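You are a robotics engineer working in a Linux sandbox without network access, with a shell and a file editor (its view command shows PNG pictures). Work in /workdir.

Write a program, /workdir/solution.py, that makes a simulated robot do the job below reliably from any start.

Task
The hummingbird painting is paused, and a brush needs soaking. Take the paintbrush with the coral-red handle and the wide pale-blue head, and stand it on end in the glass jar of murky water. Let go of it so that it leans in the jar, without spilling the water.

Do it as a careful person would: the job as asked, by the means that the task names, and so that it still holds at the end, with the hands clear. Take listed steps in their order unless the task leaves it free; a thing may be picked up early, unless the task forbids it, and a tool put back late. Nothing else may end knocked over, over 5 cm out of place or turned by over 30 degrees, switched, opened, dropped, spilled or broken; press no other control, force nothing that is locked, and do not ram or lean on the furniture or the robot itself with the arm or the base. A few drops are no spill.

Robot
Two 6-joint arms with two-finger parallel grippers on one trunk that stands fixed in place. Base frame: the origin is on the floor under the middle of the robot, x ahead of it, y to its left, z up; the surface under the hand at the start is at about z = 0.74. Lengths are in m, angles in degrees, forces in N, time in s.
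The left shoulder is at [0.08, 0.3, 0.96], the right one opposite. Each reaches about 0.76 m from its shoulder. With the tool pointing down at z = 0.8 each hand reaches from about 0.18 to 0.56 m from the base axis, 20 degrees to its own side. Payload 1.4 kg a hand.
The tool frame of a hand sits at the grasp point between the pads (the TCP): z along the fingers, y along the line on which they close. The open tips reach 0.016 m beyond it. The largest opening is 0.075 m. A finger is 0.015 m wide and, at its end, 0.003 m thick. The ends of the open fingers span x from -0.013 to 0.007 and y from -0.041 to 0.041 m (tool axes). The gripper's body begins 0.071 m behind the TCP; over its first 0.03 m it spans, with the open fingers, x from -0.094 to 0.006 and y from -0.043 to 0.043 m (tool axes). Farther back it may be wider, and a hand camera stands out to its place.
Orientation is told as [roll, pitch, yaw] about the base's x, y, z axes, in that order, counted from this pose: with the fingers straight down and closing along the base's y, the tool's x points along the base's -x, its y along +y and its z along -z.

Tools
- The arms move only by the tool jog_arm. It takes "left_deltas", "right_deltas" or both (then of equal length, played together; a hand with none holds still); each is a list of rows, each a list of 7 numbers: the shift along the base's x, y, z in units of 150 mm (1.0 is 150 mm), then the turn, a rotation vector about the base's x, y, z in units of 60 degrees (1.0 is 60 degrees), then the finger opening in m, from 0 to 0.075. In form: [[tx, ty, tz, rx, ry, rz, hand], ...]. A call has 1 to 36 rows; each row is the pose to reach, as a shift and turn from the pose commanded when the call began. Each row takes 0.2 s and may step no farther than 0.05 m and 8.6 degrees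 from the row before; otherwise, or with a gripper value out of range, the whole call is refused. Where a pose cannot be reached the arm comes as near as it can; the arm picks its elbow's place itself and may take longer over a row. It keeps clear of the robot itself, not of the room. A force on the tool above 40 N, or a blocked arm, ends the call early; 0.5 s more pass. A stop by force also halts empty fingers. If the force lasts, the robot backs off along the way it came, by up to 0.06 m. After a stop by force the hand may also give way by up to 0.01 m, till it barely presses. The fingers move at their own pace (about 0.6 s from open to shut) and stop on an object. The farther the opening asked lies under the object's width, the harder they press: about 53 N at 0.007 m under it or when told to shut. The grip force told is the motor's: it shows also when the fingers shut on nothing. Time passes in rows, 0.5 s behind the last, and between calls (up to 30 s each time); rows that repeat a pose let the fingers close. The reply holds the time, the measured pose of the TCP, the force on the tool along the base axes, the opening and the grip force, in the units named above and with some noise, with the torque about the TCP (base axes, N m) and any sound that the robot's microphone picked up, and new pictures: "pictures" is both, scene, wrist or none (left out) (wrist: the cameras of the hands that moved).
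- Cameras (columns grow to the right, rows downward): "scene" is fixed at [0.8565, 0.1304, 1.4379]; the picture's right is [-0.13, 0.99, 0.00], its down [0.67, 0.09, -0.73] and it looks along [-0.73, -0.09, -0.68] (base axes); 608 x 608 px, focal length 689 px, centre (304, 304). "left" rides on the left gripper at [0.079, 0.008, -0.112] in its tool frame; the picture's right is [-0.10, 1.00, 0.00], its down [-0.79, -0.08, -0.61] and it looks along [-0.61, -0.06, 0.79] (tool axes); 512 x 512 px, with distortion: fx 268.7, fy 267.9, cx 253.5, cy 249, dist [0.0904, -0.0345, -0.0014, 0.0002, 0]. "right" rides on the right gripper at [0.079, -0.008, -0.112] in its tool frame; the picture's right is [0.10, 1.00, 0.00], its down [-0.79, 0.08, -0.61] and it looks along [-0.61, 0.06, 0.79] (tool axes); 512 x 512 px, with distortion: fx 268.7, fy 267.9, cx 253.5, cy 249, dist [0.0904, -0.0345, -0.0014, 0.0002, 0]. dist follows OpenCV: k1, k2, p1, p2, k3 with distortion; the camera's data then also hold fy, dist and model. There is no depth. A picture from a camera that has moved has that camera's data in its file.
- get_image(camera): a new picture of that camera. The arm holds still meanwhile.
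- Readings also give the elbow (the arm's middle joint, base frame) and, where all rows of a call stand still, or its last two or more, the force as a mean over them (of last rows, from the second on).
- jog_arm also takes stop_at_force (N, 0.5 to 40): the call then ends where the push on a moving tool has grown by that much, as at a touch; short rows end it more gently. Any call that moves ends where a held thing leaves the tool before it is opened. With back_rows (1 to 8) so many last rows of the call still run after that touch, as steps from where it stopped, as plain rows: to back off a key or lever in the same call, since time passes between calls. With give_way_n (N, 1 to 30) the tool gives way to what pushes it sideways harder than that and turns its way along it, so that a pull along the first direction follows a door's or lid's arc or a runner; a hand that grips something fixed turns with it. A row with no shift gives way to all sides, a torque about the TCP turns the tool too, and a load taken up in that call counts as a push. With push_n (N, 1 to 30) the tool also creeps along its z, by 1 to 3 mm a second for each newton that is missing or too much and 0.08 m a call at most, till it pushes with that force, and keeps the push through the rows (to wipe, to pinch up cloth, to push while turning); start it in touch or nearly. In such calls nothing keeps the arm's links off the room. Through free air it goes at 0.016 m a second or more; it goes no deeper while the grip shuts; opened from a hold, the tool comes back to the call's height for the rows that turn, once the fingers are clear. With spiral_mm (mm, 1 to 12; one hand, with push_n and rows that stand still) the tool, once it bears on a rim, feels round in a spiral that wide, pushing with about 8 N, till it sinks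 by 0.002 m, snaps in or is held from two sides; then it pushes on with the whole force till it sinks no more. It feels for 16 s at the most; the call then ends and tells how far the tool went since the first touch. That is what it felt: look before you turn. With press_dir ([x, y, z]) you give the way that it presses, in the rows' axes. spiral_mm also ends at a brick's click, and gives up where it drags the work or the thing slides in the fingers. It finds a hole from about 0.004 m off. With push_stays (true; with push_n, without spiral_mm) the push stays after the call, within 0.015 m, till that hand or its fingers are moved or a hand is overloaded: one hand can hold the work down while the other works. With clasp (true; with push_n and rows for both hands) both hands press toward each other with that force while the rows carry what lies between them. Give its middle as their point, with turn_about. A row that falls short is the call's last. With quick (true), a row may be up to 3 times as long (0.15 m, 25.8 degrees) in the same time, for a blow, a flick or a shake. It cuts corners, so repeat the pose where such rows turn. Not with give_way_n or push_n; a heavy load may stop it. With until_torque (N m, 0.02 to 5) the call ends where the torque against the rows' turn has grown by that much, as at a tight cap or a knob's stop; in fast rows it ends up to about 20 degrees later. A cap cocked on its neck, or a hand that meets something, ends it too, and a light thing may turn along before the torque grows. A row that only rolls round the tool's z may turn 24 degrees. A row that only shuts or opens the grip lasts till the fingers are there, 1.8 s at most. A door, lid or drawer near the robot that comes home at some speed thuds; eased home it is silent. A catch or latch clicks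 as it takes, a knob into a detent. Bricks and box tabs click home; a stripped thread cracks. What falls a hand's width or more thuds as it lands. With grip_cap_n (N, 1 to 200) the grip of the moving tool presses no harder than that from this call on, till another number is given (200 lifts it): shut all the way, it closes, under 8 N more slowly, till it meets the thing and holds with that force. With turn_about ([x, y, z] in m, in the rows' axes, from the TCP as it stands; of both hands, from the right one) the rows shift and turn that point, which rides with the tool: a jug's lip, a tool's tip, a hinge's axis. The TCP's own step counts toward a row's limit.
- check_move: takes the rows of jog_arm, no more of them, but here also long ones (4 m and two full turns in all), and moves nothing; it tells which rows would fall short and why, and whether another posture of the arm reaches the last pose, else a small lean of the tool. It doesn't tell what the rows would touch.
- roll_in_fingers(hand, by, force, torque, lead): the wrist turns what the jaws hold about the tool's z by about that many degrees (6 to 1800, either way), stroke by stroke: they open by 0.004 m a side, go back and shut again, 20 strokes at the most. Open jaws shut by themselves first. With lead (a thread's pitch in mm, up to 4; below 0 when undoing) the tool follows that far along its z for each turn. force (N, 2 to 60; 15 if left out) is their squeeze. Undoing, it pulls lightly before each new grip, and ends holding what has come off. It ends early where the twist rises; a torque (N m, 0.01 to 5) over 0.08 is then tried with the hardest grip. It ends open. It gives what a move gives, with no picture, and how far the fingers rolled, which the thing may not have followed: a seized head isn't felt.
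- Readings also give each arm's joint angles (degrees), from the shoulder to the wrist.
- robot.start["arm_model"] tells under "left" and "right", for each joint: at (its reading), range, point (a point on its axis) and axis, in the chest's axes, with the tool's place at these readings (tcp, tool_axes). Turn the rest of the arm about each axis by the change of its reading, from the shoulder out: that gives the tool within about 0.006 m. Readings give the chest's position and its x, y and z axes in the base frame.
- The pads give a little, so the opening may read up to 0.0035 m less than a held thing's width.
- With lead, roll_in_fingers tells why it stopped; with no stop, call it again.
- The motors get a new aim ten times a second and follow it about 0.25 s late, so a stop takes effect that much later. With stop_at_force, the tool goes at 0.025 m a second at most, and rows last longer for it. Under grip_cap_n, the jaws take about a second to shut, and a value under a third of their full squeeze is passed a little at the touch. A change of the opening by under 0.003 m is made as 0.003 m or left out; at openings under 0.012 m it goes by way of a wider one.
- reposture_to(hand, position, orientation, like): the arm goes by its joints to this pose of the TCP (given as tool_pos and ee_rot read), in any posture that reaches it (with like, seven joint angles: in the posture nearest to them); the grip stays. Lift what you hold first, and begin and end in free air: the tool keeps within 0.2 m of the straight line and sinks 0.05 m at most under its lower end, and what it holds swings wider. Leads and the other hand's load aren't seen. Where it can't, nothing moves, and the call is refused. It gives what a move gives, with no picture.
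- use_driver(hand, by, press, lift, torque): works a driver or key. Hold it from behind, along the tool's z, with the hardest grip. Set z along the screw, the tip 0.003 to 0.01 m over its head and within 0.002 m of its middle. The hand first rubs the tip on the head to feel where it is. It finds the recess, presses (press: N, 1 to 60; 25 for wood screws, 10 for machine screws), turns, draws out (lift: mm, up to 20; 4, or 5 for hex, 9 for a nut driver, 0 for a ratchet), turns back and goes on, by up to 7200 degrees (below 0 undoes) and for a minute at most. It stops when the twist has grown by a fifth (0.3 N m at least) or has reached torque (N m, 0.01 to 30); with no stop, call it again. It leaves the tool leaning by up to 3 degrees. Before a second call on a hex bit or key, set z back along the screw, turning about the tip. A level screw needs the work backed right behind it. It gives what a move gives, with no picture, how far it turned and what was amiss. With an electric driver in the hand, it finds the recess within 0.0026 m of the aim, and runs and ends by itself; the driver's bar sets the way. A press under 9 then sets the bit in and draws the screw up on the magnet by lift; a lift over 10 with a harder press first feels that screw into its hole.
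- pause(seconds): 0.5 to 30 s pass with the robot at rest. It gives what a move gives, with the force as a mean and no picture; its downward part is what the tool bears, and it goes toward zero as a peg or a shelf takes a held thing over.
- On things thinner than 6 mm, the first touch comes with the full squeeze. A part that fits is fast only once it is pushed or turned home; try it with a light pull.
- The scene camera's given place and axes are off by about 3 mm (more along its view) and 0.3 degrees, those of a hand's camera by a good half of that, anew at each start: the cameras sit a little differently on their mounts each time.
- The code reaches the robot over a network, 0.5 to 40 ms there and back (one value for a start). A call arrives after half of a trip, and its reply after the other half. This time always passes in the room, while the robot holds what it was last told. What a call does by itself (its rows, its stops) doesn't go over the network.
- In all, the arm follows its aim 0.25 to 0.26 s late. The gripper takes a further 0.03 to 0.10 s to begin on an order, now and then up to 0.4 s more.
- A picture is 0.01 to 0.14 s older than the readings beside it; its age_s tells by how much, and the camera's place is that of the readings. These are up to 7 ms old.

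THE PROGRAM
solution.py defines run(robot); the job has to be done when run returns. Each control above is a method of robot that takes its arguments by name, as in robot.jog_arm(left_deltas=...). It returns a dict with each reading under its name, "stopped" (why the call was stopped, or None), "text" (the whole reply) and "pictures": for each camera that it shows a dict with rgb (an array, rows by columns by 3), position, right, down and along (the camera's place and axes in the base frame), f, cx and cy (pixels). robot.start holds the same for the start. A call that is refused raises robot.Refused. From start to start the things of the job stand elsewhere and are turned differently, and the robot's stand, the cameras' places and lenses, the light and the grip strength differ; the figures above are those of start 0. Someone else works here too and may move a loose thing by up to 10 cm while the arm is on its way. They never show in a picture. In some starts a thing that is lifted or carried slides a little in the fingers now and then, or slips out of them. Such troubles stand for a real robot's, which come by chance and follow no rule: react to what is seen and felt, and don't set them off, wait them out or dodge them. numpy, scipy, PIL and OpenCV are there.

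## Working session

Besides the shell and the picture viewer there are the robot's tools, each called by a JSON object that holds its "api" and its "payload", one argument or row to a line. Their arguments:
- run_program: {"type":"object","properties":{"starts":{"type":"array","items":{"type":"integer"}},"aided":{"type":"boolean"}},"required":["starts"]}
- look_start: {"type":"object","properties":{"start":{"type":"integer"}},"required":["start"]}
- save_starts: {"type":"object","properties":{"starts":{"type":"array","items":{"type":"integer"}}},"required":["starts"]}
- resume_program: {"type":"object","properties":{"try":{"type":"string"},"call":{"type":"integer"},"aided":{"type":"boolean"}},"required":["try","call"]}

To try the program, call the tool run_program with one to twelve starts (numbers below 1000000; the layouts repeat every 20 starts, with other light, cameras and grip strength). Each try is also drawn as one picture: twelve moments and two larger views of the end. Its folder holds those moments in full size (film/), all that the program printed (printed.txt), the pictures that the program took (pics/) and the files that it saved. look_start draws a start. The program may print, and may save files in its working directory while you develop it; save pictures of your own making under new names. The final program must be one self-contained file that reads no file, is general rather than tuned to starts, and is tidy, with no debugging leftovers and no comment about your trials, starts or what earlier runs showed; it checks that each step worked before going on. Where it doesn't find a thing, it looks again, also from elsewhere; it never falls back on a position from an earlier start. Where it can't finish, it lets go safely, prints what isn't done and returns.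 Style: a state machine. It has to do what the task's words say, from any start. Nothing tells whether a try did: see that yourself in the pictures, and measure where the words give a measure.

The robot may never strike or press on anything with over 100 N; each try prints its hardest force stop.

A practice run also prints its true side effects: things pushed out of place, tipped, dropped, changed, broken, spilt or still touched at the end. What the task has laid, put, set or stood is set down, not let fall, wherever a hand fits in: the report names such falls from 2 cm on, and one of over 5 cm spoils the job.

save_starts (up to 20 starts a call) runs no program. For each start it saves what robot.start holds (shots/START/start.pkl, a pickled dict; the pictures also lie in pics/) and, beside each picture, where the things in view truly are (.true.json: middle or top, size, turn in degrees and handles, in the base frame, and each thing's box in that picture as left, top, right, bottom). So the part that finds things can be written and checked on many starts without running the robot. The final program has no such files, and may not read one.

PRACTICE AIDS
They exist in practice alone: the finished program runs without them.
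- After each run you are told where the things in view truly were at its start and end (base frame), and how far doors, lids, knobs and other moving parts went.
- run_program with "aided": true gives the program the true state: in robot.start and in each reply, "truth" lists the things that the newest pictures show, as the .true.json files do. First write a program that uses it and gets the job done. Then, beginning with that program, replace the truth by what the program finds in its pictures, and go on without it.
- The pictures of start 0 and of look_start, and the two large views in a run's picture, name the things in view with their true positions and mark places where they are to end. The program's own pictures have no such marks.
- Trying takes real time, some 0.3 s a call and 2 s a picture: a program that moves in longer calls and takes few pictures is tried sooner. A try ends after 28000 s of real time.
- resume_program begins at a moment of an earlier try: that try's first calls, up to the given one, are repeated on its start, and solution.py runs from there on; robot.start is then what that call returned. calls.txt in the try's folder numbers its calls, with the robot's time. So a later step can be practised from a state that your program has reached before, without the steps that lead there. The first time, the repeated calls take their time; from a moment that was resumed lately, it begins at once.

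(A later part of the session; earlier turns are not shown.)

```bash
cd /workdir && wc -l dev/p*.py dev/dbg.py && cat dev/p0_head.py dev/p1_see.py
```

```text
  112 dev/p0_head.py
  355 dev/p1_see.py
  169 dev/p2_arm.py
  215 dev/p3_plan.py
  265 dev/p4_job.py
   62 dev/dbg.py
 1178 total
"""Stand the coral-handled paintbrush, head down, in the jar of water.

The brush is pinched by its handle, turned upright, steered into the jar under
the eyes of all three cameras and let go leaning. If no arm reaches both the
brush as it lies and the jar, the brush is first laid down where one does.
"""
from collections import Counter, namedtuple
from contextlib import suppress
from functools import cached_property
from itertools import product

import cv2
import numpy as np
from scipy import ndimage
from scipy.optimize import least_squares
from scipy.spatial.transform import Rotation

X, Y, UP = np.eye(3)
HANDS = ("left", "right")
CAMERAS = ("scene",) + HANDS

# The table and the things of the job (m). Places on the brush count from its tip.
TABLE_Z = 0.74
WORK_CENTRE, WORK_REACH = np.array([0.44, 0.0, 0.0]), (0.26, 0.5)
HEAD_END, FERRULE_END, BRUSH_LENGTH = 0.0185, 0.052, 0.185
LYING_Z = TABLE_Z + 0.0035
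JAR_RADIUS, RIM_RADIUS, RIM_WIDTH = 0.038, 0.0335, 0.004
RIM_Z, WATER_Z, JAR_FLOOR_Z = TABLE_Z + 0.094, TABLE_Z + 0.055, TABLE_Z + 0.006

# The robot (m, rad).
SHELF = np.array([[-0.2, -0.43, 0.80], [0.175, 0.43, 0.87]])
PINCH = np.array([-0.004, 0.0, 0.012])  # the held handle's middle, in the tool frame
HAND_ERROR = np.array([0.007] * 3 + [0.05] * 3)  # usual shift and turn of a hand from its reading

# How the job is done.
# Where the left hand looks over the table from (the right one mirrors it): position, azimuth, tilt.
PARKED = ((0.30, 0.42, 1.03), -42, 30)
LOOKOUTS = (((0.36, 0.13, 1.05), -10, 24), PARKED, ((0.36, 0.27, 1.0), -25, 28))
WATCH_ANGLES = (80, 55, 95)  # degrees round the jar from the holding arm to the watching camera
GRIP_PLACE = 0.116  # far enough up the handle for the fingers to stay above the rim
OPENING, WIDE_OPEN = 0.032, 0.075
SAG = 20  # degrees by which the head may swing down in the pinch
LOOK_HEIGHT = 0.10
LEAN = np.radians(22)
# The tip's way into the jar: its offset from the middle towards the lean, and its height.
WAY_IN = ((0.004, RIM_Z + 0.045), (0.004, RIM_Z + 0.015), (-0.001, RIM_Z - 0.02),
          (-0.007, RIM_Z - 0.048), (-0.017, JAR_FLOOR_Z + 0.004))


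# ------------------------------------------------------------------ geometry

def unit(vector):
    return vector / np.maximum(np.linalg.norm(vector, axis=-1, keepdims=True), 1e-12)


def level(vector):
    return vector * (1.0, 1.0, 0.0)


def heading(azimuth):
    return np.stack([np.cos(azimuth), np.sin(azimuth), np.zeros_like(azimuth)], axis=-1)


def turn(rotation_vector):
    return Rotation.from_rotvec(rotation_vector).as_matrix()


def turn_between(axes, other_axes):
    return Rotation.from_matrix(other_axes @ axes.T).as_rotvec()


def swing_onto(a, b):
    """The smallest rotation that takes unit vector a to b."""
    return turn(unit(np.cross(a, b)) * np.radians(angle_between(a, b)))


def angle_between(a, b):
    return np.degrees(np.arccos(np.clip(unit(a) @ unit(b), -1, 1)))


class Pose(namedtuple("Pose", "position axes")):
    """A tool frame; the columns of axes are its x, y and z."""

    def to_base(self, points):
        return self.position + points @ self.axes.T

    def to_tool(self, points):
        return (points - self.position) @ self.axes

    def shifted(self, shift):
        return Pose(self.position + shift, self.axes)

    def corrected(self, error):
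        return Pose(self.position + error[:3], turn(error[3:]) @ self.axes)


class Brush(namedtuple("Brush", "tip axis")):
    """The brush's tip and the unit vector from there up its handle."""

    def at(self, place):
        return self.tip + np.multiply.outer(place, self.axis)

    def place_of(self, point):
        return (point - self.tip) @ self.axis

    def seen_from(self, pose):
        return Brush(pose.to_tool(self.tip), self.axis @ pose.axes)

    def carried_by(self, pose):
        return Brush(pose.to_base(self.tip), pose.axes @ self.axis)


# ---------------------------------------------------------------- perception

# Edges measured in a picture: the places on a model that they belong to, their
# pixels, and the picture direction in which each one pins the model down.
Marks = namedtuple("Marks", "places pixels directions")
Sighting = namedtuple("Sighting", "view thing score marks")


class View:
    """One picture, with its camera and, for a hand's camera, the hand's state."""

    def __init__(self, name, picture, tool=None, opening=None):
        self.name, self.tool, self.rgb = name, tool, picture["rgb"]
        self.position = np.array(picture["position"])
        self.axes = np.array([picture[key] for key in ("right", "down", "along")])
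        self.focal = np.array([picture["f"], picture.get("fy", picture["f"])])
        self.centre = np.array([picture["cx"], picture["cy"]])
        self.distortion = picture.get("dist", np.zeros(5))
        smooth = cv2.GaussianBlur(self.rgb.astype(np.float32), (0, 0), 0.7)
        red, green, blue = cv2.split(np.log(smooth + 15))
        # Log colour ratios ignore brightness; wood and grey are both near zero in coral.
        self.coral = red - green - 0.6 * (green - blue)
        self.bluish = blue - red
        self.glassy = 1.5 * (green + blue) - 2 * red
        self.open = np.ones(red.shape, np.float32)
        if tool is not None:
            self._mask_gripper(opening)

    def _mask_gripper(self, opening):
        finger = np.array([[0.002, 0, 0.017], [0.002, 0.004, 0.017], [0.008, 0, -0.06],
                           [0.008, 0.03, -0.06], [-0.06, 0, -0.06], [-0.06, 0.03, -0.06]])
        body = np.array(list(product((-0.094, 0.008), (-0.052, 0.052), (-0.062, -0.125))))
        for part in [(finger + Y * opening / 2) * (1, side, 1) for side in (1, -1)] + [body]:
            outline = self.project(self.tool.to_base(part)).astype(np.int32)
            cv2.fillConvexPoly(self.open, cv2.convexHull(outline), 0)

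    def blur_at(self, point):
        """Roughly how far (m) a thing seen at point may be from there."""
        return np.linalg.norm(point - self.position) * (0.008 if self.tool is None else 0.07)

    def project(self, points):
        seen = (points - self.position) @ self.axes.T
        flat = seen[..., :2] / np.maximum(seen[..., 2:], 1e-4)
        k1, k2, _, _, k3 = self.distortion
        r2 = np.minimum((flat ** 2).sum(axis=-1, keepdims=True), 2.0)
        return flat * (1 + r2 * (k1 + r2 * (k2 + r2 * k3))) * self.focal + self.centre

    def sample(self, channel, points):
        """The channel at a grid of points, and where these are in open view."""
        pixels = np.clip(self.project(points), -1e4, 1e4).astype(np.float32)
        values = cv2.remap(channel, pixels, None, cv2.INTER_LINEAR, borderMode=cv2.BORDER_REPLICATE)
        return values, cv2.remap(self.open, pixels, None, cv2.INTER_NEAREST) > 0


def plane_grid(origin, first, second, reach, cell):
    a, b = (np.arange(-round(r / cell), round(r / cell) + 1) * cell for r in reach)
    return origin + a[:, None, None] * first + b[None, :, None] * second


def ridges(view, channel, grid, width, full):
    """From 0 to 1, how much things narrower than width cells stand out."""
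    values, visible = view.sample(channel, grid)
    disc = cv2.getStructuringElement(cv2.MORPH_ELLIPSE, (width, width))
    contrast = cv2.morphologyEx(values, cv2.MORPH_TOPHAT, disc)
    return np.clip(contrast / full, 0, 1) * visible


def mean_at_offsets(features, offsets):
    """For each cell, the mean of the features, each taken at its offset from the cell."""
    total = np.zeros_like(features[0])
    rows, columns = total.shape
    for feature, (i, j) in zip(features, np.round(offsets).astype(int)):
        total[max(-i, 0):rows - max(i, 0), max(-j, 0):columns - max(j, 0)] += \
            feature[max(i, 0):rows + min(i, 0), max(j, 0):columns + min(j, 0)]
    return total / len(offsets)


def strongest(scores, window):
    index = np.unravel_index(np.argmax(np.where(window, scores, -np.inf)), scores.shape)
    return scores[index], index


def peak_centre(profile, coordinates):
    """The middle of the profile's highest hump."""
    humps, _ = ndimage.label(profile >= 0.5 * profile.max())
    weights = (profile - 0.49 * profile.max()) * (humps == humps[np.argmax(profile)])
    return weights @ coordinates / weights.sum()


def search_brush(view, guess, across, reach, swing):
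    """Look for the brush in the plane through guess that holds across.

    Its ferrule may lie within reach (along, across) of the guess's, and it may
    be turned by up to swing degrees.
    """
    cell, origin = 0.002, guess.at(FERRULE_END)
    grid = plane_grid(origin, guess.axis, across, np.add(reach, BRUSH_LENGTH - FERRULE_END), cell)
    window = (np.abs((grid - origin) @ np.array([guess.axis, across]).T) <= reach).all(axis=-1)
    coral = ridges(view, view.coral, grid, 9, 0.3)
    blue = np.multiply(*view.sample(view.bluish, grid)).clip(-1.5, 0.5)
    gold = 0.25 * (ridges(view, -view.bluish, grid, 11, 0.4) - blue) - 0.6 * coral
    parts = ((coral, np.linspace(FERRULE_END + 0.002, BRUSH_LENGTH - 0.004, 26)),
             (gold, np.linspace(HEAD_END + 0.004, FERRULE_END - 0.003, 8)),
             (0.25 * blue, np.linspace(0.005, HEAD_END - 0.005, 3)))
    matches = []
    for angle in np.radians(np.arange(-swing, swing + 1, 2.5)):
        way = np.array([np.cos(angle), np.sin(angle)])
        scores = sum(mean_at_offsets([feature] * len(places), np.outer(places - FERRULE_END, way) / cell)
                     for feature, places in parts)
        matches.append((*strongest(scores, window), way @ [guess.axis, across]))
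    score, index, axis = max(matches, key=lambda match: match[0])
    brush = Brush(grid[index] - FERRULE_END * axis, axis)
    across = np.cross(np.cross(guess.axis, across), axis)
    marks = measure_brush(view, brush, across) if score > 0.3 else None
    return marks and Sighting(view, brush, score, marks)


def measure_brush(view, brush, across):
    """Mark the handle's centre line and the ends of handle and ferrule."""
    places, offsets = np.arange(-0.02, 0.215, 0.001), np.arange(-0.011, 0.0111, 0.0005)
    grid = brush.at(places)[:, None] + offsets[:, None] * across
    coral, visible = view.sample(view.coral, grid)
    flanks = np.maximum(coral[:, :4].mean(axis=1), coral[:, -4:].mean(axis=1))
    contrast, visible = coral - flanks[:, None], visible[:, 18:-18].all(axis=1)
    centres = []
    for start in np.arange(FERRULE_END + 0.004, BRUSH_LENGTH - 0.01, 0.008):
        rows = (places >= start) & (places < start + 0.008)
        if visible[rows].all() and contrast[rows].mean(axis=0).max() > 0.15:
            centres.append((start + 0.004, peak_centre(contrast[rows].mean(axis=0), offsets)))
    if len(centres) < 4:
        return None
    line = np.polyfit(*np.transpose(centres), 1)
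    core = np.abs(offsets - np.polyval(line, places)[:, None]) <= 0.001
    if not core.any(axis=1).all():
        return None

    def along_core(values):
        return (values * core).sum(axis=1) / core.sum(axis=1)

    def pixel(place, offset):
        return view.project(brush.at(place) + offset * across)

    tangent = unit(pixel(0.12, np.polyval(line, 0.12)) - pixel(0.07, np.polyval(line, 0.07)))
    marks = [(place, pixel(place, offset), tangent[::-1] * (1, -1)) for place, offset in centres]
    ends = ((FERRULE_END, along_core(coral), 0.2, 0.012),
            (HEAD_END, -along_core(view.sample(view.bluish, grid)[0]), 0.4, 0.012),
            (BRUSH_LENGTH, -along_core(contrast), 0.12, 0.02))
    for place, profile, least, slack in ends:
        rise = 7.5 * ndimage.gaussian_filter1d(profile, 3, order=1)
        rise *= np.abs(places - place) < slack
        if rise.max() > least and ndimage.binary_erosion(visible, iterations=4)[np.argmax(rise)]:
            found = peak_centre(rise, places)
            marks.append((place, pixel(found, np.polyval(line, found)), tangent))
    return Marks(*map(np.array, zip(*marks)))


def search_jar(view, guess, reach):
    """Look for the jar's rim within reach (x, y) of guess, at the rim's height.

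    The threads below the rim blur one of its edges, so the edge that faces away
    from the camera is used: the inner one in front, the outer one behind.
    """
    cell, origin = 0.0015, level(guess) + RIM_Z * UP
    grid = plane_grid(origin, X, Y, np.add(reach, 0.05), cell)
    glassy, visible = view.sample(view.glassy, grid)
    visible = ndimage.binary_erosion(visible, iterations=2)
    slopes = np.stack([ndimage.gaussian_filter(glassy, 1, order) for order in ((1, 0), (0, 1))], -1)
    away = unit(level(grid - view.position))[..., :2].astype(np.float32)
    azimuths = np.linspace(0, 2 * np.pi, 48, endpoint=False)
    spokes = heading(azimuths)
    edges = [np.clip(-(slopes @ spoke) * np.sign(away @ spoke) / 0.12, -0.3, 1) * visible
             for spoke in spokes[:, :2].astype(np.float32)]
    window = (np.abs(grid - origin)[..., :2] <= reach).all(axis=-1)
    # A hand's camera is not quite where it is read to be, which scales and squashes the ring.
    factors = (1.0,) if view.tool is None else (0.88, 0.94, 1.0, 1.06, 1.12)
    sight, matches = unit(level(origin - view.position)), []
    for size, stretch in product(factors, factors):
        ring = size * RIM_RADIUS * (spokes + (stretch - 1) * np.outer(spokes @ sight, sight))
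        matches.append((*strongest(mean_at_offsets(edges, ring[:, :2] / cell), window), ring))
    score, index, ring = max(matches, key=lambda match: match[0])
    sight = unit(level(grid[index] - view.position))
    centre = grid[index] - RIM_WIDTH / 2 * sight
    marks = measure_rim(view, centre, ring, azimuths, np.sign(spokes @ sight))
    return marks and Sighting(view, centre, score, marks)


def measure_rim(view, centre, ring, azimuths, sides):
    offsets = np.arange(-0.007, 0.0071, 0.0004)
    outwards = unit(ring) * sides[:, None]
    spots = centre + ring[:, None] + (offsets[:, None] + RIM_WIDTH / 2) * outwards[:, None]
    glassy, visible = view.sample(view.glassy, spots)
    falls = -ndimage.gaussian_filter1d(glassy, 1.5, order=1) * np.exp(-(offsets / 0.004) ** 2)
    outline = view.project(centre + ring)
    normals = unit(np.roll(outline, 1, axis=0) - np.roll(outline, -1, axis=0))[:, ::-1] * (1, -1)
    pixels = view.project(centre + ring + outwards * np.array(
        [[peak_centre(fall, offsets) if fall.max() > 0 else 0] for fall in falls]))
    good = visible.all(axis=1) & (falls.max(axis=1) > 0.015)
    return Marks(azimuths[good], pixels[good], normals[good]) if good.sum() >= 20 else None


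def misfit(sighting, points, hand_error=np.zeros(6)):
    """Pixel distances between marks and model points.

    hand_error holds the shift and turn by which the camera's hand is truly off.
    """
    view, marks = sighting.view, sighting.marks
    if view.tool is not None:
        pivot = view.tool.position
        points = pivot + (points - pivot - hand_error[:3]) @ turn(hand_error[3:])
    return ((view.project(points) - marks.pixels) * marks.directions).sum(axis=1)


def solve(residuals, spreads):
    """Robustly fit parameters that are expected to lie within spreads of zero."""
    def cost(scaled):
        errors = residuals(scaled * spreads)
        return np.r_[errors / (1 + (errors / 1.5) ** 2) ** 0.25, scaled]

    return least_squares(cost, np.zeros(len(spreads)), max_nfev=40).x * spreads


def fit_lying_brush(sighting):
    """The brush on the table, in the frame that the sighting's camera is read in."""
    seen, middle = sighting.thing, BRUSH_LENGTH / 2

    def model(p):
        axis = unit(seen.axis + p[3] * np.cross(UP, seen.axis) + p[4] * UP)
        return Brush(seen.at(middle) + p[:3] - middle * axis, axis)

    height, slope = (0.001, 0.005) if sighting.view.tool is None else (0.007, 0.07)
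    return model(solve(lambda p: misfit(sighting, model(p).at(sighting.marks.places)),
                       np.array([0.03, 0.03, height, 0.2, slope])))


def rim_points(jar, sighting):
    return jar + RIM_RADIUS * heading(sighting.marks.places)


def fit_jar(sighting):
    """The centre of the jar's rim."""
    def residuals(p):
        return misfit(sighting, rim_points(sighting.thing + (p[0], p[1], 0), sighting), p[2:])

    p = solve(residuals, np.r_[0.05, 0.05, HAND_ERROR])
    return sighting.thing + (p[0], p[1], 0)


def find_lying_brush(view, near=None):
    """The brush on the table, anywhere or close to where it is expected, or None."""
    if near is None:
        anywhere = Brush(WORK_CENTRE + LYING_Z * UP - FERRULE_END * X, X)
        sighting, least = search_brush(view, anywhere, Y, WORK_REACH, 180), 1.1
    else:
        sighting, least = search_brush(view, near, unit(np.cross(UP, near.axis)), (0.05, 0.05), 25), 0.6
    return fit_lying_brush(sighting) if sighting and sighting.score > least else None


def find_jar(view):
    sighting = search_jar(view, WORK_CENTRE, WORK_REACH)
    return fit_jar(sighting) if sighting and sighting.score > 0.72 else None


def sharpest(estimates):
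    """Of (blur, thing) pairs, the thing with the least blur."""
    return min(estimates, key=lambda estimate: estimate[0], default=(0, None))[1]


def sight_brush(view, guess, slack, swing, least):
    """The upright brush near guess, unless the camera sees it nearly end-on."""
    across = np.cross(guess.axis, unit(guess.at(BRUSH_LENGTH / 2) - view.position))
    if np.linalg.norm(across) < 0.45:
        return None
    sighting = search_brush(view, guess, unit(across), (slack, slack), swing)
    if not sighting or sighting.score < least:
        return None
    dry = guess.at(sighting.marks.places)[:, 2] > WATER_Z + 0.018
    return sighting._replace(marks=Marks(*(column[dry] for column in sighting.marks)))


def sight_rims(views, jar):
    """The jar's rim in each view that shows it: plainly, wherever it now is, or faintly where expected."""
    rims = [search_jar(view, jar, (0.14, 0.14)) for view in views]
    rims = [rim for rim in rims if rim and rim.score > 0.72]
    if rims:
        jar = fit_jar(rims[0])
    for view in views:
        if all(rim.view is not view for rim in rims):
            slack = 0.012 + 1.5 * view.blur_at(jar)
            rim = search_jar(view, jar, (slack, slack))
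            rims += [rim] if rim and rim.score > 0.5 else []
    return rims


def fit_scene(brush, jar, handles, rims, grip=None):
    """Fit brush and jar to all cameras at once, along with each hand's true pose.

    grip gives further misfits for a brush and the hands' errors. Returns the
    brush, the jar and the hands' errors.
    """
    def unpack(p):
        axis = turn(p[3:6]) @ brush.axis
        return (Brush(brush.at(GRIP_PLACE) + p[:3] - GRIP_PLACE * axis, axis), jar + (p[6], p[7], 0),
                {"left": p[8:14], "right": p[14:20], "scene": np.zeros(6)})

    def residuals(p):
        new_brush, new_jar, errors = unpack(p)
        parts = [misfit(s, new_brush.at(s.marks.places), errors[s.view.name]) for s in handles]
        parts += [0.5 * misfit(s, rim_points(new_jar, s), errors[s.view.name]) for s in rims]
        return np.concatenate(parts + ([grip(new_brush, errors)] if grip else []))

    return unpack(solve(residuals, np.r_[[0.05] * 3, [0.5] * 3, 0.05, 0.05, HAND_ERROR, HAND_ERROR]))


def fit_held_brush(handles, rims, hand, pose, held):
    """The held brush, the jar, and the brush in the frame of the hand that holds it."""
    def in_hand(brush, errors):
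        return brush.seen_from(pose.corrected(errors[hand]))

    brush, jar, errors = fit_scene(held.carried_by(pose), rims[0].thing, handles, rims,
                                   lambda brush, errors: grip_misfit(in_hand(brush, errors), held))
    return brush, jar, in_hand(brush, errors)


def grip_misfit(brush, held):
    """How far a brush in the tool frame is from lying between the pads as it did."""
    place = brush.place_of(PINCH)
    return np.r_[(brush.at(place) - PINCH) / (0.003, 0.002, 0.003),
                 (brush.axis - held.axis) / (0.08, 0.05, 0.08),
                 (place - held.place_of(PINCH)) / 0.01]


def stands_in_jar(views, jar):
    """Whether at least two cameras show the brush leaning in the jar, its head in the water."""
    rims = sight_rims(views, jar)
    brush = Brush(level(jar) + JAR_FLOOR_Z * UP, UP)
    for swing in (50, 15):
        handles = [handle for rim in rims if (handle := sight_brush(
            rim.view, Brush(brush.tip + rim.thing - jar, brush.axis), 0.03, swing, 0.55))]
        if len(handles) < 2:
            return False
        brush, jar, _ = fit_scene(brush, jar, handles, rims)
    at_rim = brush.at((RIM_Z - brush.tip[2]) / brush.axis[2])
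    return (angle_between(brush.axis, UP) < 48 and brush.tip[2] < WATER_Z - HEAD_END
            and np.linalg.norm(at_rim - jar) < JAR_RADIUS + 0.005)


def possible_things(view):
    """Where the picture shows more than the wooden floor and dark metal."""
    hue, saturation, value = cv2.split(cv2.cvtColor(
        cv2.GaussianBlur(view.rgb, (0, 0), 1).astype(np.float32), cv2.COLOR_RGB2HSV))
    wood = (hue > 8) & (hue < 42) & (saturation > 0.33)
    dark = value < 0.65 * np.median(value[wood]) if wood.any() else wood
    return ndimage.binary_opening(~(wood | dark), np.ones((5, 5)))
```

```bash
cd /workdir && cat dev/p2_arm.py dev/p3_plan.py
```

```text
# ---------------------------------------------------------------------- arms

def other(hand):
    return HANDS[1 - HANDS.index(hand)]


class Trouble(Exception):
    """A motion was stopped or could not be made."""


class Arm:
    """Closed-form kinematics and a ball model of one arm.

    Joint vectors are (azimuth, shoulder, elbow, wrist pitch, wrist swing, roll)
    in radians. All methods take arrays of poses or joint vectors as well.
    """

    SHOULDER_OUT, UPPER_ARM, FOREARM, WRIST_LINK = 0.02, 0.264, 0.2523, 0.074
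    ELBOW_BEND = np.radians(13.77)
    WRIST_TO_TCP = np.array([0.044, 0.0, 0.1663])
    LIMITS = np.radians([148, 88, 175, 88, 88, 118])
    # x, y, z and radius in the tool frame, with the fingers about 0.03 m apart.
    HAND_BALLS = np.array(
        [[x, side * y, z, radius] for side in (1, -1) for x, y, z, radius in (
            (-0.004, 0.016, 0.000, 0.010), (-0.010, 0.020, -0.025, 0.016),
            (-0.018, 0.024, -0.052, 0.020), (-0.015, 0.024, -0.082, 0.023),
            (-0.045, 0.024, -0.082, 0.023), (-0.074, 0.024, -0.085, 0.023))]
        + [[-0.044, 0, -0.13, 0.04], [0.03, 0, -0.135, 0.015], [0.079, 0, -0.112, 0.018]])
    CAMERA_BALL = [len(HAND_BALLS) - 1]
    RADII = np.r_[HAND_BALLS[:, 3], 0.042, 0.036, 0.045, 0.04, 0.04, 0.04, 0.05]

    def __init__(self, name, start):
        points = np.add(start["arm_model"][name]["point"], start["chest position"])
        self.name, self.side = name, np.sign(points[0, 1])
        self.base = level(points[0]) + points[1, 2] * UP

    def joints(self, pose):
        """The joint vector for a pose, and its margin to the arm's limits in degrees."""
        wrist = pose.position + pose.axes @ -self.WRIST_TO_TCP - self.base
        azimuth = np.arctan2(wrist[..., 1], wrist[..., 0])
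        out, y, z = heading(azimuth), pose.axes[..., 1], pose.axes[..., 2]
        swing = np.arcsin(np.clip(np.cross(out, z)[..., 2], -1, 1))
        dip = np.arctan2((z * out).sum(-1), z[..., 2]) % (2 * np.pi)
        unrolled = self._unrolled(out, dip, swing)
        roll = np.arctan2(-(y * unrolled[..., 0]).sum(-1), (y * unrolled[..., 1]).sum(-1))
        far = (wrist * out).sum(-1) - self.SHOULDER_OUT - self.WRIST_LINK * np.sin(dip)
        high = wrist[..., 2] - self.WRIST_LINK * np.cos(dip)
        span, a, b = np.hypot(far, high), self.UPPER_ARM, self.FOREARM
        bend = np.arccos(np.clip((span ** 2 - a ** 2 - b ** 2) / (2 * a * b), -1, 1))
        shoulder = np.arctan2(far, high) - np.arctan2(b * np.sin(bend), a + b * np.cos(bend))
        elbow = bend + self.ELBOW_BEND
        joints = np.stack([azimuth, shoulder, elbow, dip - shoulder - elbow, swing, roll], axis=-1)
        margin = np.degrees(self.LIMITS - np.abs(joints)).min(axis=-1)
        return joints, np.minimum(margin, 500 * (a + b - span))

    def pose(self, joints):
        return self._chain(joints)[0]

    def balls(self, joints):
        """Centres of the balls that cover hand, wrist and forearm."""
        pose, elbow, pitch, wrist, out, dip = self._chain(joints)
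        hand = pose.position[..., None, :] + self.HAND_BALLS[:, :3] @ np.swapaxes(pose.axes, -1, -2)
        motor = wrist + 0.06 * self._link(out, dip - np.pi / 2)
        arm = [wrist, motor] + [pitch + share * (elbow - pitch) for share in np.linspace(0, 1, 5)]
        return np.concatenate([hand, np.stack(arm, axis=-2)], axis=-2)

    def _chain(self, joints):
        azimuth, shoulder, bend, tilt, swing, roll = np.moveaxis(joints, -1, 0)
        out, dip = heading(azimuth), shoulder + bend + tilt
        elbow = self.base + self.SHOULDER_OUT * out + self.UPPER_ARM * self._link(out, shoulder)
        pitch = elbow + self.FOREARM * self._link(out, shoulder + bend - self.ELBOW_BEND)
        wrist = pitch + self.WRIST_LINK * self._link(out, dip)
        rolled = np.stack([heading(roll), heading(roll + np.pi / 2), 0 * out + UP], axis=-1)
        axes = self._unrolled(out, dip, swing) @ rolled
        return Pose(wrist + axes @ self.WRIST_TO_TCP, axes), elbow, pitch, wrist, out, dip

    @staticmethod
    def _link(out, from_upright):
        return np.sin(from_upright)[..., None] * out + np.cos(from_upright)[..., None] * UP

    def _unrolled(self, out, dip, swing):
        link, normal = self._link(out, dip), np.cross(UP, out)
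        cos, sin = np.cos(swing)[..., None], np.sin(swing)[..., None]
        y, z = cos * normal - sin * link, cos * link + sin * normal
        return np.stack([np.cross(y, z), y, z], axis=-1)


class Rig:
    """The robot's controls and its newest readings."""

    def __init__(self, robot):
        self.robot, self.reading = robot, robot.start
        self.arms = {hand: Arm(hand, robot.start) for hand in HANDS}
        self.openings = {hand: self.width(hand) for hand in HANDS}

    def pose(self, hand):
        angles = Rotation.from_euler("xyz", self.reading[f"{hand}_ee_rot"], degrees=True)
        return Pose(np.array(self.reading[f"{hand}_tool_pos"]), angles.as_matrix() * (-1, 1, -1))

    def width(self, hand):
        return self.reading[f"{hand}_gripper_width"]

    def holds_handle(self, hand):
        return 0.001 < self.width(hand) < 0.009

    def balls(self, hand):
        arm = self.arms[hand]
        return arm.balls(arm.joints(self.pose(hand))[0])

    def look(self, camera):
        picture = self.robot.get_image(camera=camera)["pictures"][camera]
        if camera == "scene":
            return View(camera, picture)
        return View(camera, picture, self.pose(camera), self.width(camera))

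    def follow(self, hand, path, step=0.03):
        """Go through the poses of path, in rows no longer than step."""
        if self.arms[hand].joints(path[-1])[1] < -1:
            raise Trouble(f"a pose was out of the {hand} arm's reach")
        poses = [self.pose(hand)]
        for goal in path:
            start = poses[-1]
            shift, spin = goal.position - start.position, turn_between(start.axes, goal.axes)
            count = int(max(np.linalg.norm(shift) / step, np.degrees(np.linalg.norm(spin)) / 7.5)) + 1
            poses += [Pose(start.position + share * shift, turn(share * spin) @ start.axes)
                      for share in np.arange(1, count + 1) / count]
        for first in range(0, len(poses) - 1, 22):
            origin = poses[first]
            self._jog(hand, [(pose.position - origin.position, turn_between(origin.axes, pose.axes))
                             for pose in poses[first + 1:first + 23]])
        if np.linalg.norm(self.pose(hand).position - path[-1].position) > 0.035:
            raise Trouble(f"the {hand} hand fell short of its goal")

    def shift(self, hand, shift):
        self.follow(hand, [self.pose(hand).shifted(shift)], step=0.015)

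    def settle(self, hand, goal):
        """Go to goal slowly, then make up for what the joints' friction has left undone."""
        for _ in range(3):
            self.follow(hand, [goal], step=0.01)
            if np.linalg.norm(self.pose(hand).position - goal.position) < 0.003:
                break

    def touch_down(self, hand):
        """Sink in small steps until the table stops the fingertips, then take the pressure off."""
        step, heights = 0.002, [self.pose(hand).position[2]]
        while heights[-1] > TABLE_Z - 0.005 and step * len(heights) < heights[0] - heights[-1] + 0.02:
            self.shift(hand, -step * UP)
            heights.append(self.pose(hand).position[2])
            if len(heights) > 3 and heights[-3] - heights[-1] < 0.7 * step and heights[-1] < TABLE_Z + 0.032:
                self.shift(hand, 1.5 * step * UP)
                return
        raise Trouble("the table was not felt where it should be")

    def grip(self, hand, opening):
        self.openings[hand] = opening
        self._jog(hand, [(np.zeros(3), np.zeros(3))])

    def _jog(self, hand, steps):
        rows = [[*(shift / 0.15).tolist(), *(np.degrees(spin) / 60).tolist(), self.openings[hand]]
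                for shift, spin in steps]
        try:
            self.reading = self.robot.jog_arm(**{f"{hand}_deltas": rows})
        except self.robot.Refused as refusal:
            raise Trouble(f"a move was refused: {refusal}") from refusal
        if self.reading["stopped"]:
            raise Trouble(f"a move was stopped: {self.reading['stopped']}")


# ------------------------------------------------------------------ planning

# tilt leans the fingers towards the brush's head; side is +1 if the head lies
# on the camera's side of the hand and -1 if it lies on the other.
Grasp = namedtuple("Grasp", "hand place tilt side")
# spot is where to lay the brush down for a second grasp, or None to go straight to the jar.
Plan = namedtuple("Plan", "room grasp spot")


def holding_pose(held, brush, facing=-UP):
    """The tool pose that puts held (in the tool frame) at brush, the fingers pointing most nearly along facing."""
    def frame(axis, towards):
        across = unit(towards - (towards * axis).sum(-1, keepdims=True) * axis)
        return np.stack([axis, across, np.cross(axis, across)], axis=-1)

    axes = frame(brush.axis, facing) @ frame(held.axis, UP).T
    return Pose(brush.tip - axes @ held.tip, axes)


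def in_fingers(grasp):
    """The brush in the tool frame."""
    axis = -grasp.side * np.cos(np.radians(grasp.tilt)) * X - np.sin(np.radians(grasp.tilt)) * UP
    return Brush(PINCH - grasp.place * axis, axis)


def sagged(held):
    axis = np.cos(np.radians(SAG)) * held.axis - np.sin(np.radians(SAG)) * UP
    return Brush(PINCH - held.place_of(PINCH) * axis, axis)


def grasp_pose(grasp, brush):
    return holding_pose(in_fingers(grasp), brush)


def flattened(brush):
    axis = unit(level(brush.axis))
    return Brush(brush.at(GRIP_PLACE) - GRIP_PLACE * axis, axis)


def aimed_pose(position, azimuth, tilt):
    """The tool pose whose fingers swing up from straight down by tilt, towards azimuth (degrees)."""
    return Pose(np.array(position),
                Rotation.from_euler("yz", (180 - tilt, azimuth), degrees=True).as_matrix())


def brush_in_jar(arm, jar, stage):
    """The brush at a stage of WAY_IN, and the way it leans: away from the arm."""
    offset, height = WAY_IN[stage]
    away = unit(level(jar - arm.base))
    return Brush(level(jar) + offset * away + height * UP, np.cos(LEAN) * UP + np.sin(LEAN) * away), away


class Clutter:
    """The space over the table that no picture has shown to be empty."""

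    CELL, CORNER, SHAPE = 0.015, np.array([0.11, -0.6, TABLE_Z + 0.015]), (48, 81, 14)
    LAYERS = 8  # the things on the table are no taller than this many cells

    def __init__(self):
        self.cells = self.CORNER + self.CELL * np.moveaxis(np.indices(self.SHAPE), 0, -1)
        self.empty = np.zeros(self.SHAPE, bool)
        self.empty[:, :, self.LAYERS:] = True
        self.empty[self.cells[..., 0] < SHELF[1, 0] + 0.04] = True

    def carve(self, view, robot_balls):
        hidden = possible_things(view).astype(np.uint8)
        for centre, radius in robot_balls:
            depth = (centre - view.position) @ view.axes[2]
            if depth > radius:
                cv2.circle(hidden, view.project(centre).astype(int), int(radius / depth * view.focal[0]), 1, -1)
        error = view.focal[0] * (0.012 if view.tool is None else 0.07)
        gap = cv2.distanceTransform(1 - hidden, cv2.DIST_L2, 3)
        gaps, visible = view.sample(gap, self.cells.reshape(self.SHAPE[0], -1, 3))
        self.empty |= ((gaps > error) & visible).reshape(self.SHAPE)

    def distance_field(self, jar):
        """Distance to the nearest cell that may hold a standing thing other than the jar."""
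        filled = ~self.empty
        if jar is not None:
            filled &= np.linalg.norm(level(self.cells - jar), axis=-1) > 0.075
        filled &= np.cumsum(filled, axis=2) >= 0.7 * np.arange(1, self.SHAPE[2] + 1)
        return ndimage.distance_transform_edt(~filled, sampling=self.CELL)


class Planner:
    """Chooses grasps and paths by their room: the spare distance (m) to obstacles and joint limits."""

    ENOUGH = 0.02

    def __init__(self, rig, jar, clutter):
        self.rig, self.jar, self.field = rig, jar, clutter.distance_field(jar)

    def gaps(self, centres, radii):
        """Spare distance from balls to the jar, the robot's shelf and the clutter."""
        index = np.moveaxis((centres - Clutter.CORNER) / Clutter.CELL, -1, 0)
        gaps = [ndimage.map_coordinates(self.field, index, order=1, mode="nearest"),
                np.linalg.norm(centres - np.clip(centres, *SHELF), axis=-1) - 0.015]
        if self.jar is not None:
            beside = np.linalg.norm(level(centres - self.jar), axis=-1) - JAR_RADIUS
            gaps.append(np.hypot(np.maximum(beside, 0), np.maximum(centres[..., 2] - RIM_Z, 0)) - 0.015)
        return (np.min(gaps, axis=0) - radii).min(axis=-1)

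    def room(self, hand, pose, obstacles=True):
        arm = self.rig.arms[hand]
        joints, margin = arm.joints(pose)
        room = np.minimum(0.002 * (margin - 6), self.ENOUGH)
        room = np.where(margin < 2, room - 0.1, room)
        return np.minimum(room, self.gaps(arm.balls(joints), arm.RADII)) if obstacles else room

    def room_to_pick(self, grasp, brush):
        pose = grasp_pose(grasp, brush)
        return np.min([self.room(grasp.hand, pose.shifted(share * LOOK_HEIGHT * UP))
                       for share in (0, 0.5, 1)], axis=0)

    def room_to_insert(self, grasp):
        arm, rooms = self.rig.arms[grasp.hand], []
        for held in (in_fingers(grasp), sagged(in_fingers(grasp))):
            first, last = (holding_pose(held, *brush_in_jar(arm, self.jar, stage)) for stage in (0, -1))
            camera = arm.balls(arm.joints(last)[0])[arm.CAMERA_BALL]
            rooms += [self.room(grasp.hand, first.shifted(0.01 * UP)), self.room(grasp.hand, last, False),
                      self.gaps(camera, arm.RADII[arm.CAMERA_BALL])]
        return min(rooms)

    def plan(self, brush, failures):
        """The best plan for the lying brush; failures counts against the grasps that had them."""
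        def drawback(grasp):
            return 0.012 * failures[grasp] + 0.0005 * abs(grasp.tilt)

        direct = [Plan(min(room, self.room_to_pick(grasp, brush)), grasp, None)
                  for grasp, room in self.final_grasps.items()]
        best = max(direct, key=lambda plan: (plan.room >= 0, plan.room - drawback(plan.grasp)))
        if best.room >= 0:
            return best
        best_merit = best.room - 0.03
        for choice in product(HANDS, (0.085, 0.1, GRIP_PLACE), (0, 10, -10), (1, -1)):
            grasp = Grasp(*choice)
            to_pick = self.room_to_pick(grasp, brush)
            if to_pick > -0.05:
                plan, merit = self.plan_to_lay_down(grasp, brush, to_pick)
                if merit - drawback(grasp) > best_merit:
                    best, best_merit = plan, merit - drawback(grasp)
        return best

    def plan_to_lay_down(self, grasp, brush, to_pick=ENOUGH):
        """The plan that best moves the brush, with this grasp, to where a final grasp reaches it."""
        spots, room = self.spots
        to_lay = np.minimum(room, self.room_to_pick(grasp, spots))
        effort = (0.03 * np.linalg.norm(spots.at(0.09) - brush.at(0.09), axis=-1)
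                  - 0.002 * spots.axis @ brush.axis)
        merit = np.minimum(to_pick, to_lay) + 0.3 * (to_pick + to_lay) - effort
        i = np.argmax(merit)
        return Plan(min(to_pick, to_lay[i]), grasp, Brush(spots.tip[i], spots.axis[i])), merit[i]

    @cached_property
    def final_grasps(self):
        """The grasps that can stand the brush in the jar, and their room there."""
        grasps = [Grasp(hand, GRIP_PLACE, tilt, 1) for tilt in (0, 8) for hand in HANDS]
        return {grasp: self.room_to_insert(grasp) for grasp in grasps}

    @cached_property
    def spots(self):
        """The roomiest ways to lay the brush down, well inside the table's front edge, and their room."""
        x, y, azimuth = np.reshape(np.meshgrid(np.arange(0.36, 0.49, 0.03), np.arange(-0.15, 0.16, 0.03),
                                               np.radians(np.arange(0, 360, 15))), (3, -1))
        axis = heading(azimuth)
        spots = Brush(np.stack([x, y, 0 * x + LYING_Z], axis=-1) - BRUSH_LENGTH / 2 * axis, axis)
        points = np.swapaxes(spots.at(np.linspace(0, BRUSH_LENGTH, 9)), 0, 1)
        to_go_on = np.max([np.minimum(self.room_to_pick(grasp, spots), to_insert)
                           for grasp, to_insert in self.final_grasps.items()], axis=0)
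        room = np.min([self.gaps(points, 0.02), points[..., 0].min(axis=1) - 0.28, to_go_on - 0.008], axis=0)
        best = np.argsort(-room)[:400]
        return Brush(spots.tip[best], spots.axis[best]), room[best]

    def route(self, hand, goal, held=None):
        """A path to goal: up, across by the joints, and down, rising no more than is needed."""
        arm, start, best = self.rig.arms[hand], self.rig.pose(hand), (-np.inf, None)
        for lifts in sorted(product((0, 0.03, 0.06, 0.1, 0.14, 0.18), repeat=2), key=sum):
            (first, last), margins = zip(*(arm.joints(pose.shifted(lift * UP))
                                           for pose, lift in zip((start, goal), lifts)))
            if any(lift > 0 and margin < 3 for lift, margin in zip(lifts, margins)):
                continue
            joints = np.linspace(first, last, 3 + int(np.abs(last - first).sum() / 0.13))
            poses = [Pose(*pose) for pose in zip(*arm.pose(joints))]
            centres, radii = arm.balls(joints), arm.RADII
            if held:
                load = np.vstack([brush.at(np.linspace(0, BRUSH_LENGTH, 9)) for brush in (held, sagged(held))])
                centres = np.concatenate([centres, [pose.to_base(load) for pose in poses]], axis=1)
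                radii = np.r_[radii, [0.008] * len(load)]
            room = min(self.gaps(centres, radii).min(), self.gap_to_other_arm(hand, centres, radii),
                       (centres[..., 2] - radii).min() - TABLE_Z - 0.015)
            if room > best[0] + 0.002:
                best = room, poses + [goal]
            if room > 0.01:
                break
        return best[1]

    def gap_to_other_arm(self, hand, centres, radii):
        others = self.rig.balls(other(hand))
        distances = np.linalg.norm(centres[..., None, :] - others, axis=-1)
        return (distances - radii[:, None] - Arm.RADII).min() - 0.025

    def watch_pose(self, holder, angle):
        """Where the free hand's camera sees brush and jar, about angle degrees round from the holder."""
        hand, options = other(holder), []
        arm, away = self.rig.arms[hand], unit(level(self.jar - self.rig.arms[holder].base))
        for apart, distance in product(range(45, 100, 5), (0.18, 0.21)):
            azimuth = np.arctan2(away[1], away[0]) - arm.side * np.radians(apart)
            position = self.jar + 0.03 * away + distance * (1.17 * UP - heading(azimuth))
            pose = aimed_pose(position, np.degrees(azimuth), 44)
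            room = min(self.room(hand, pose),
                       self.gap_to_other_arm(hand, arm.balls(arm.joints(pose)[0]), arm.RADII))
            options.append((min(room, 0.005) - 1e-4 * abs(apart - angle) - 0.05 * distance, pose))
        return max(options, key=lambda option: option[0])[1]
```

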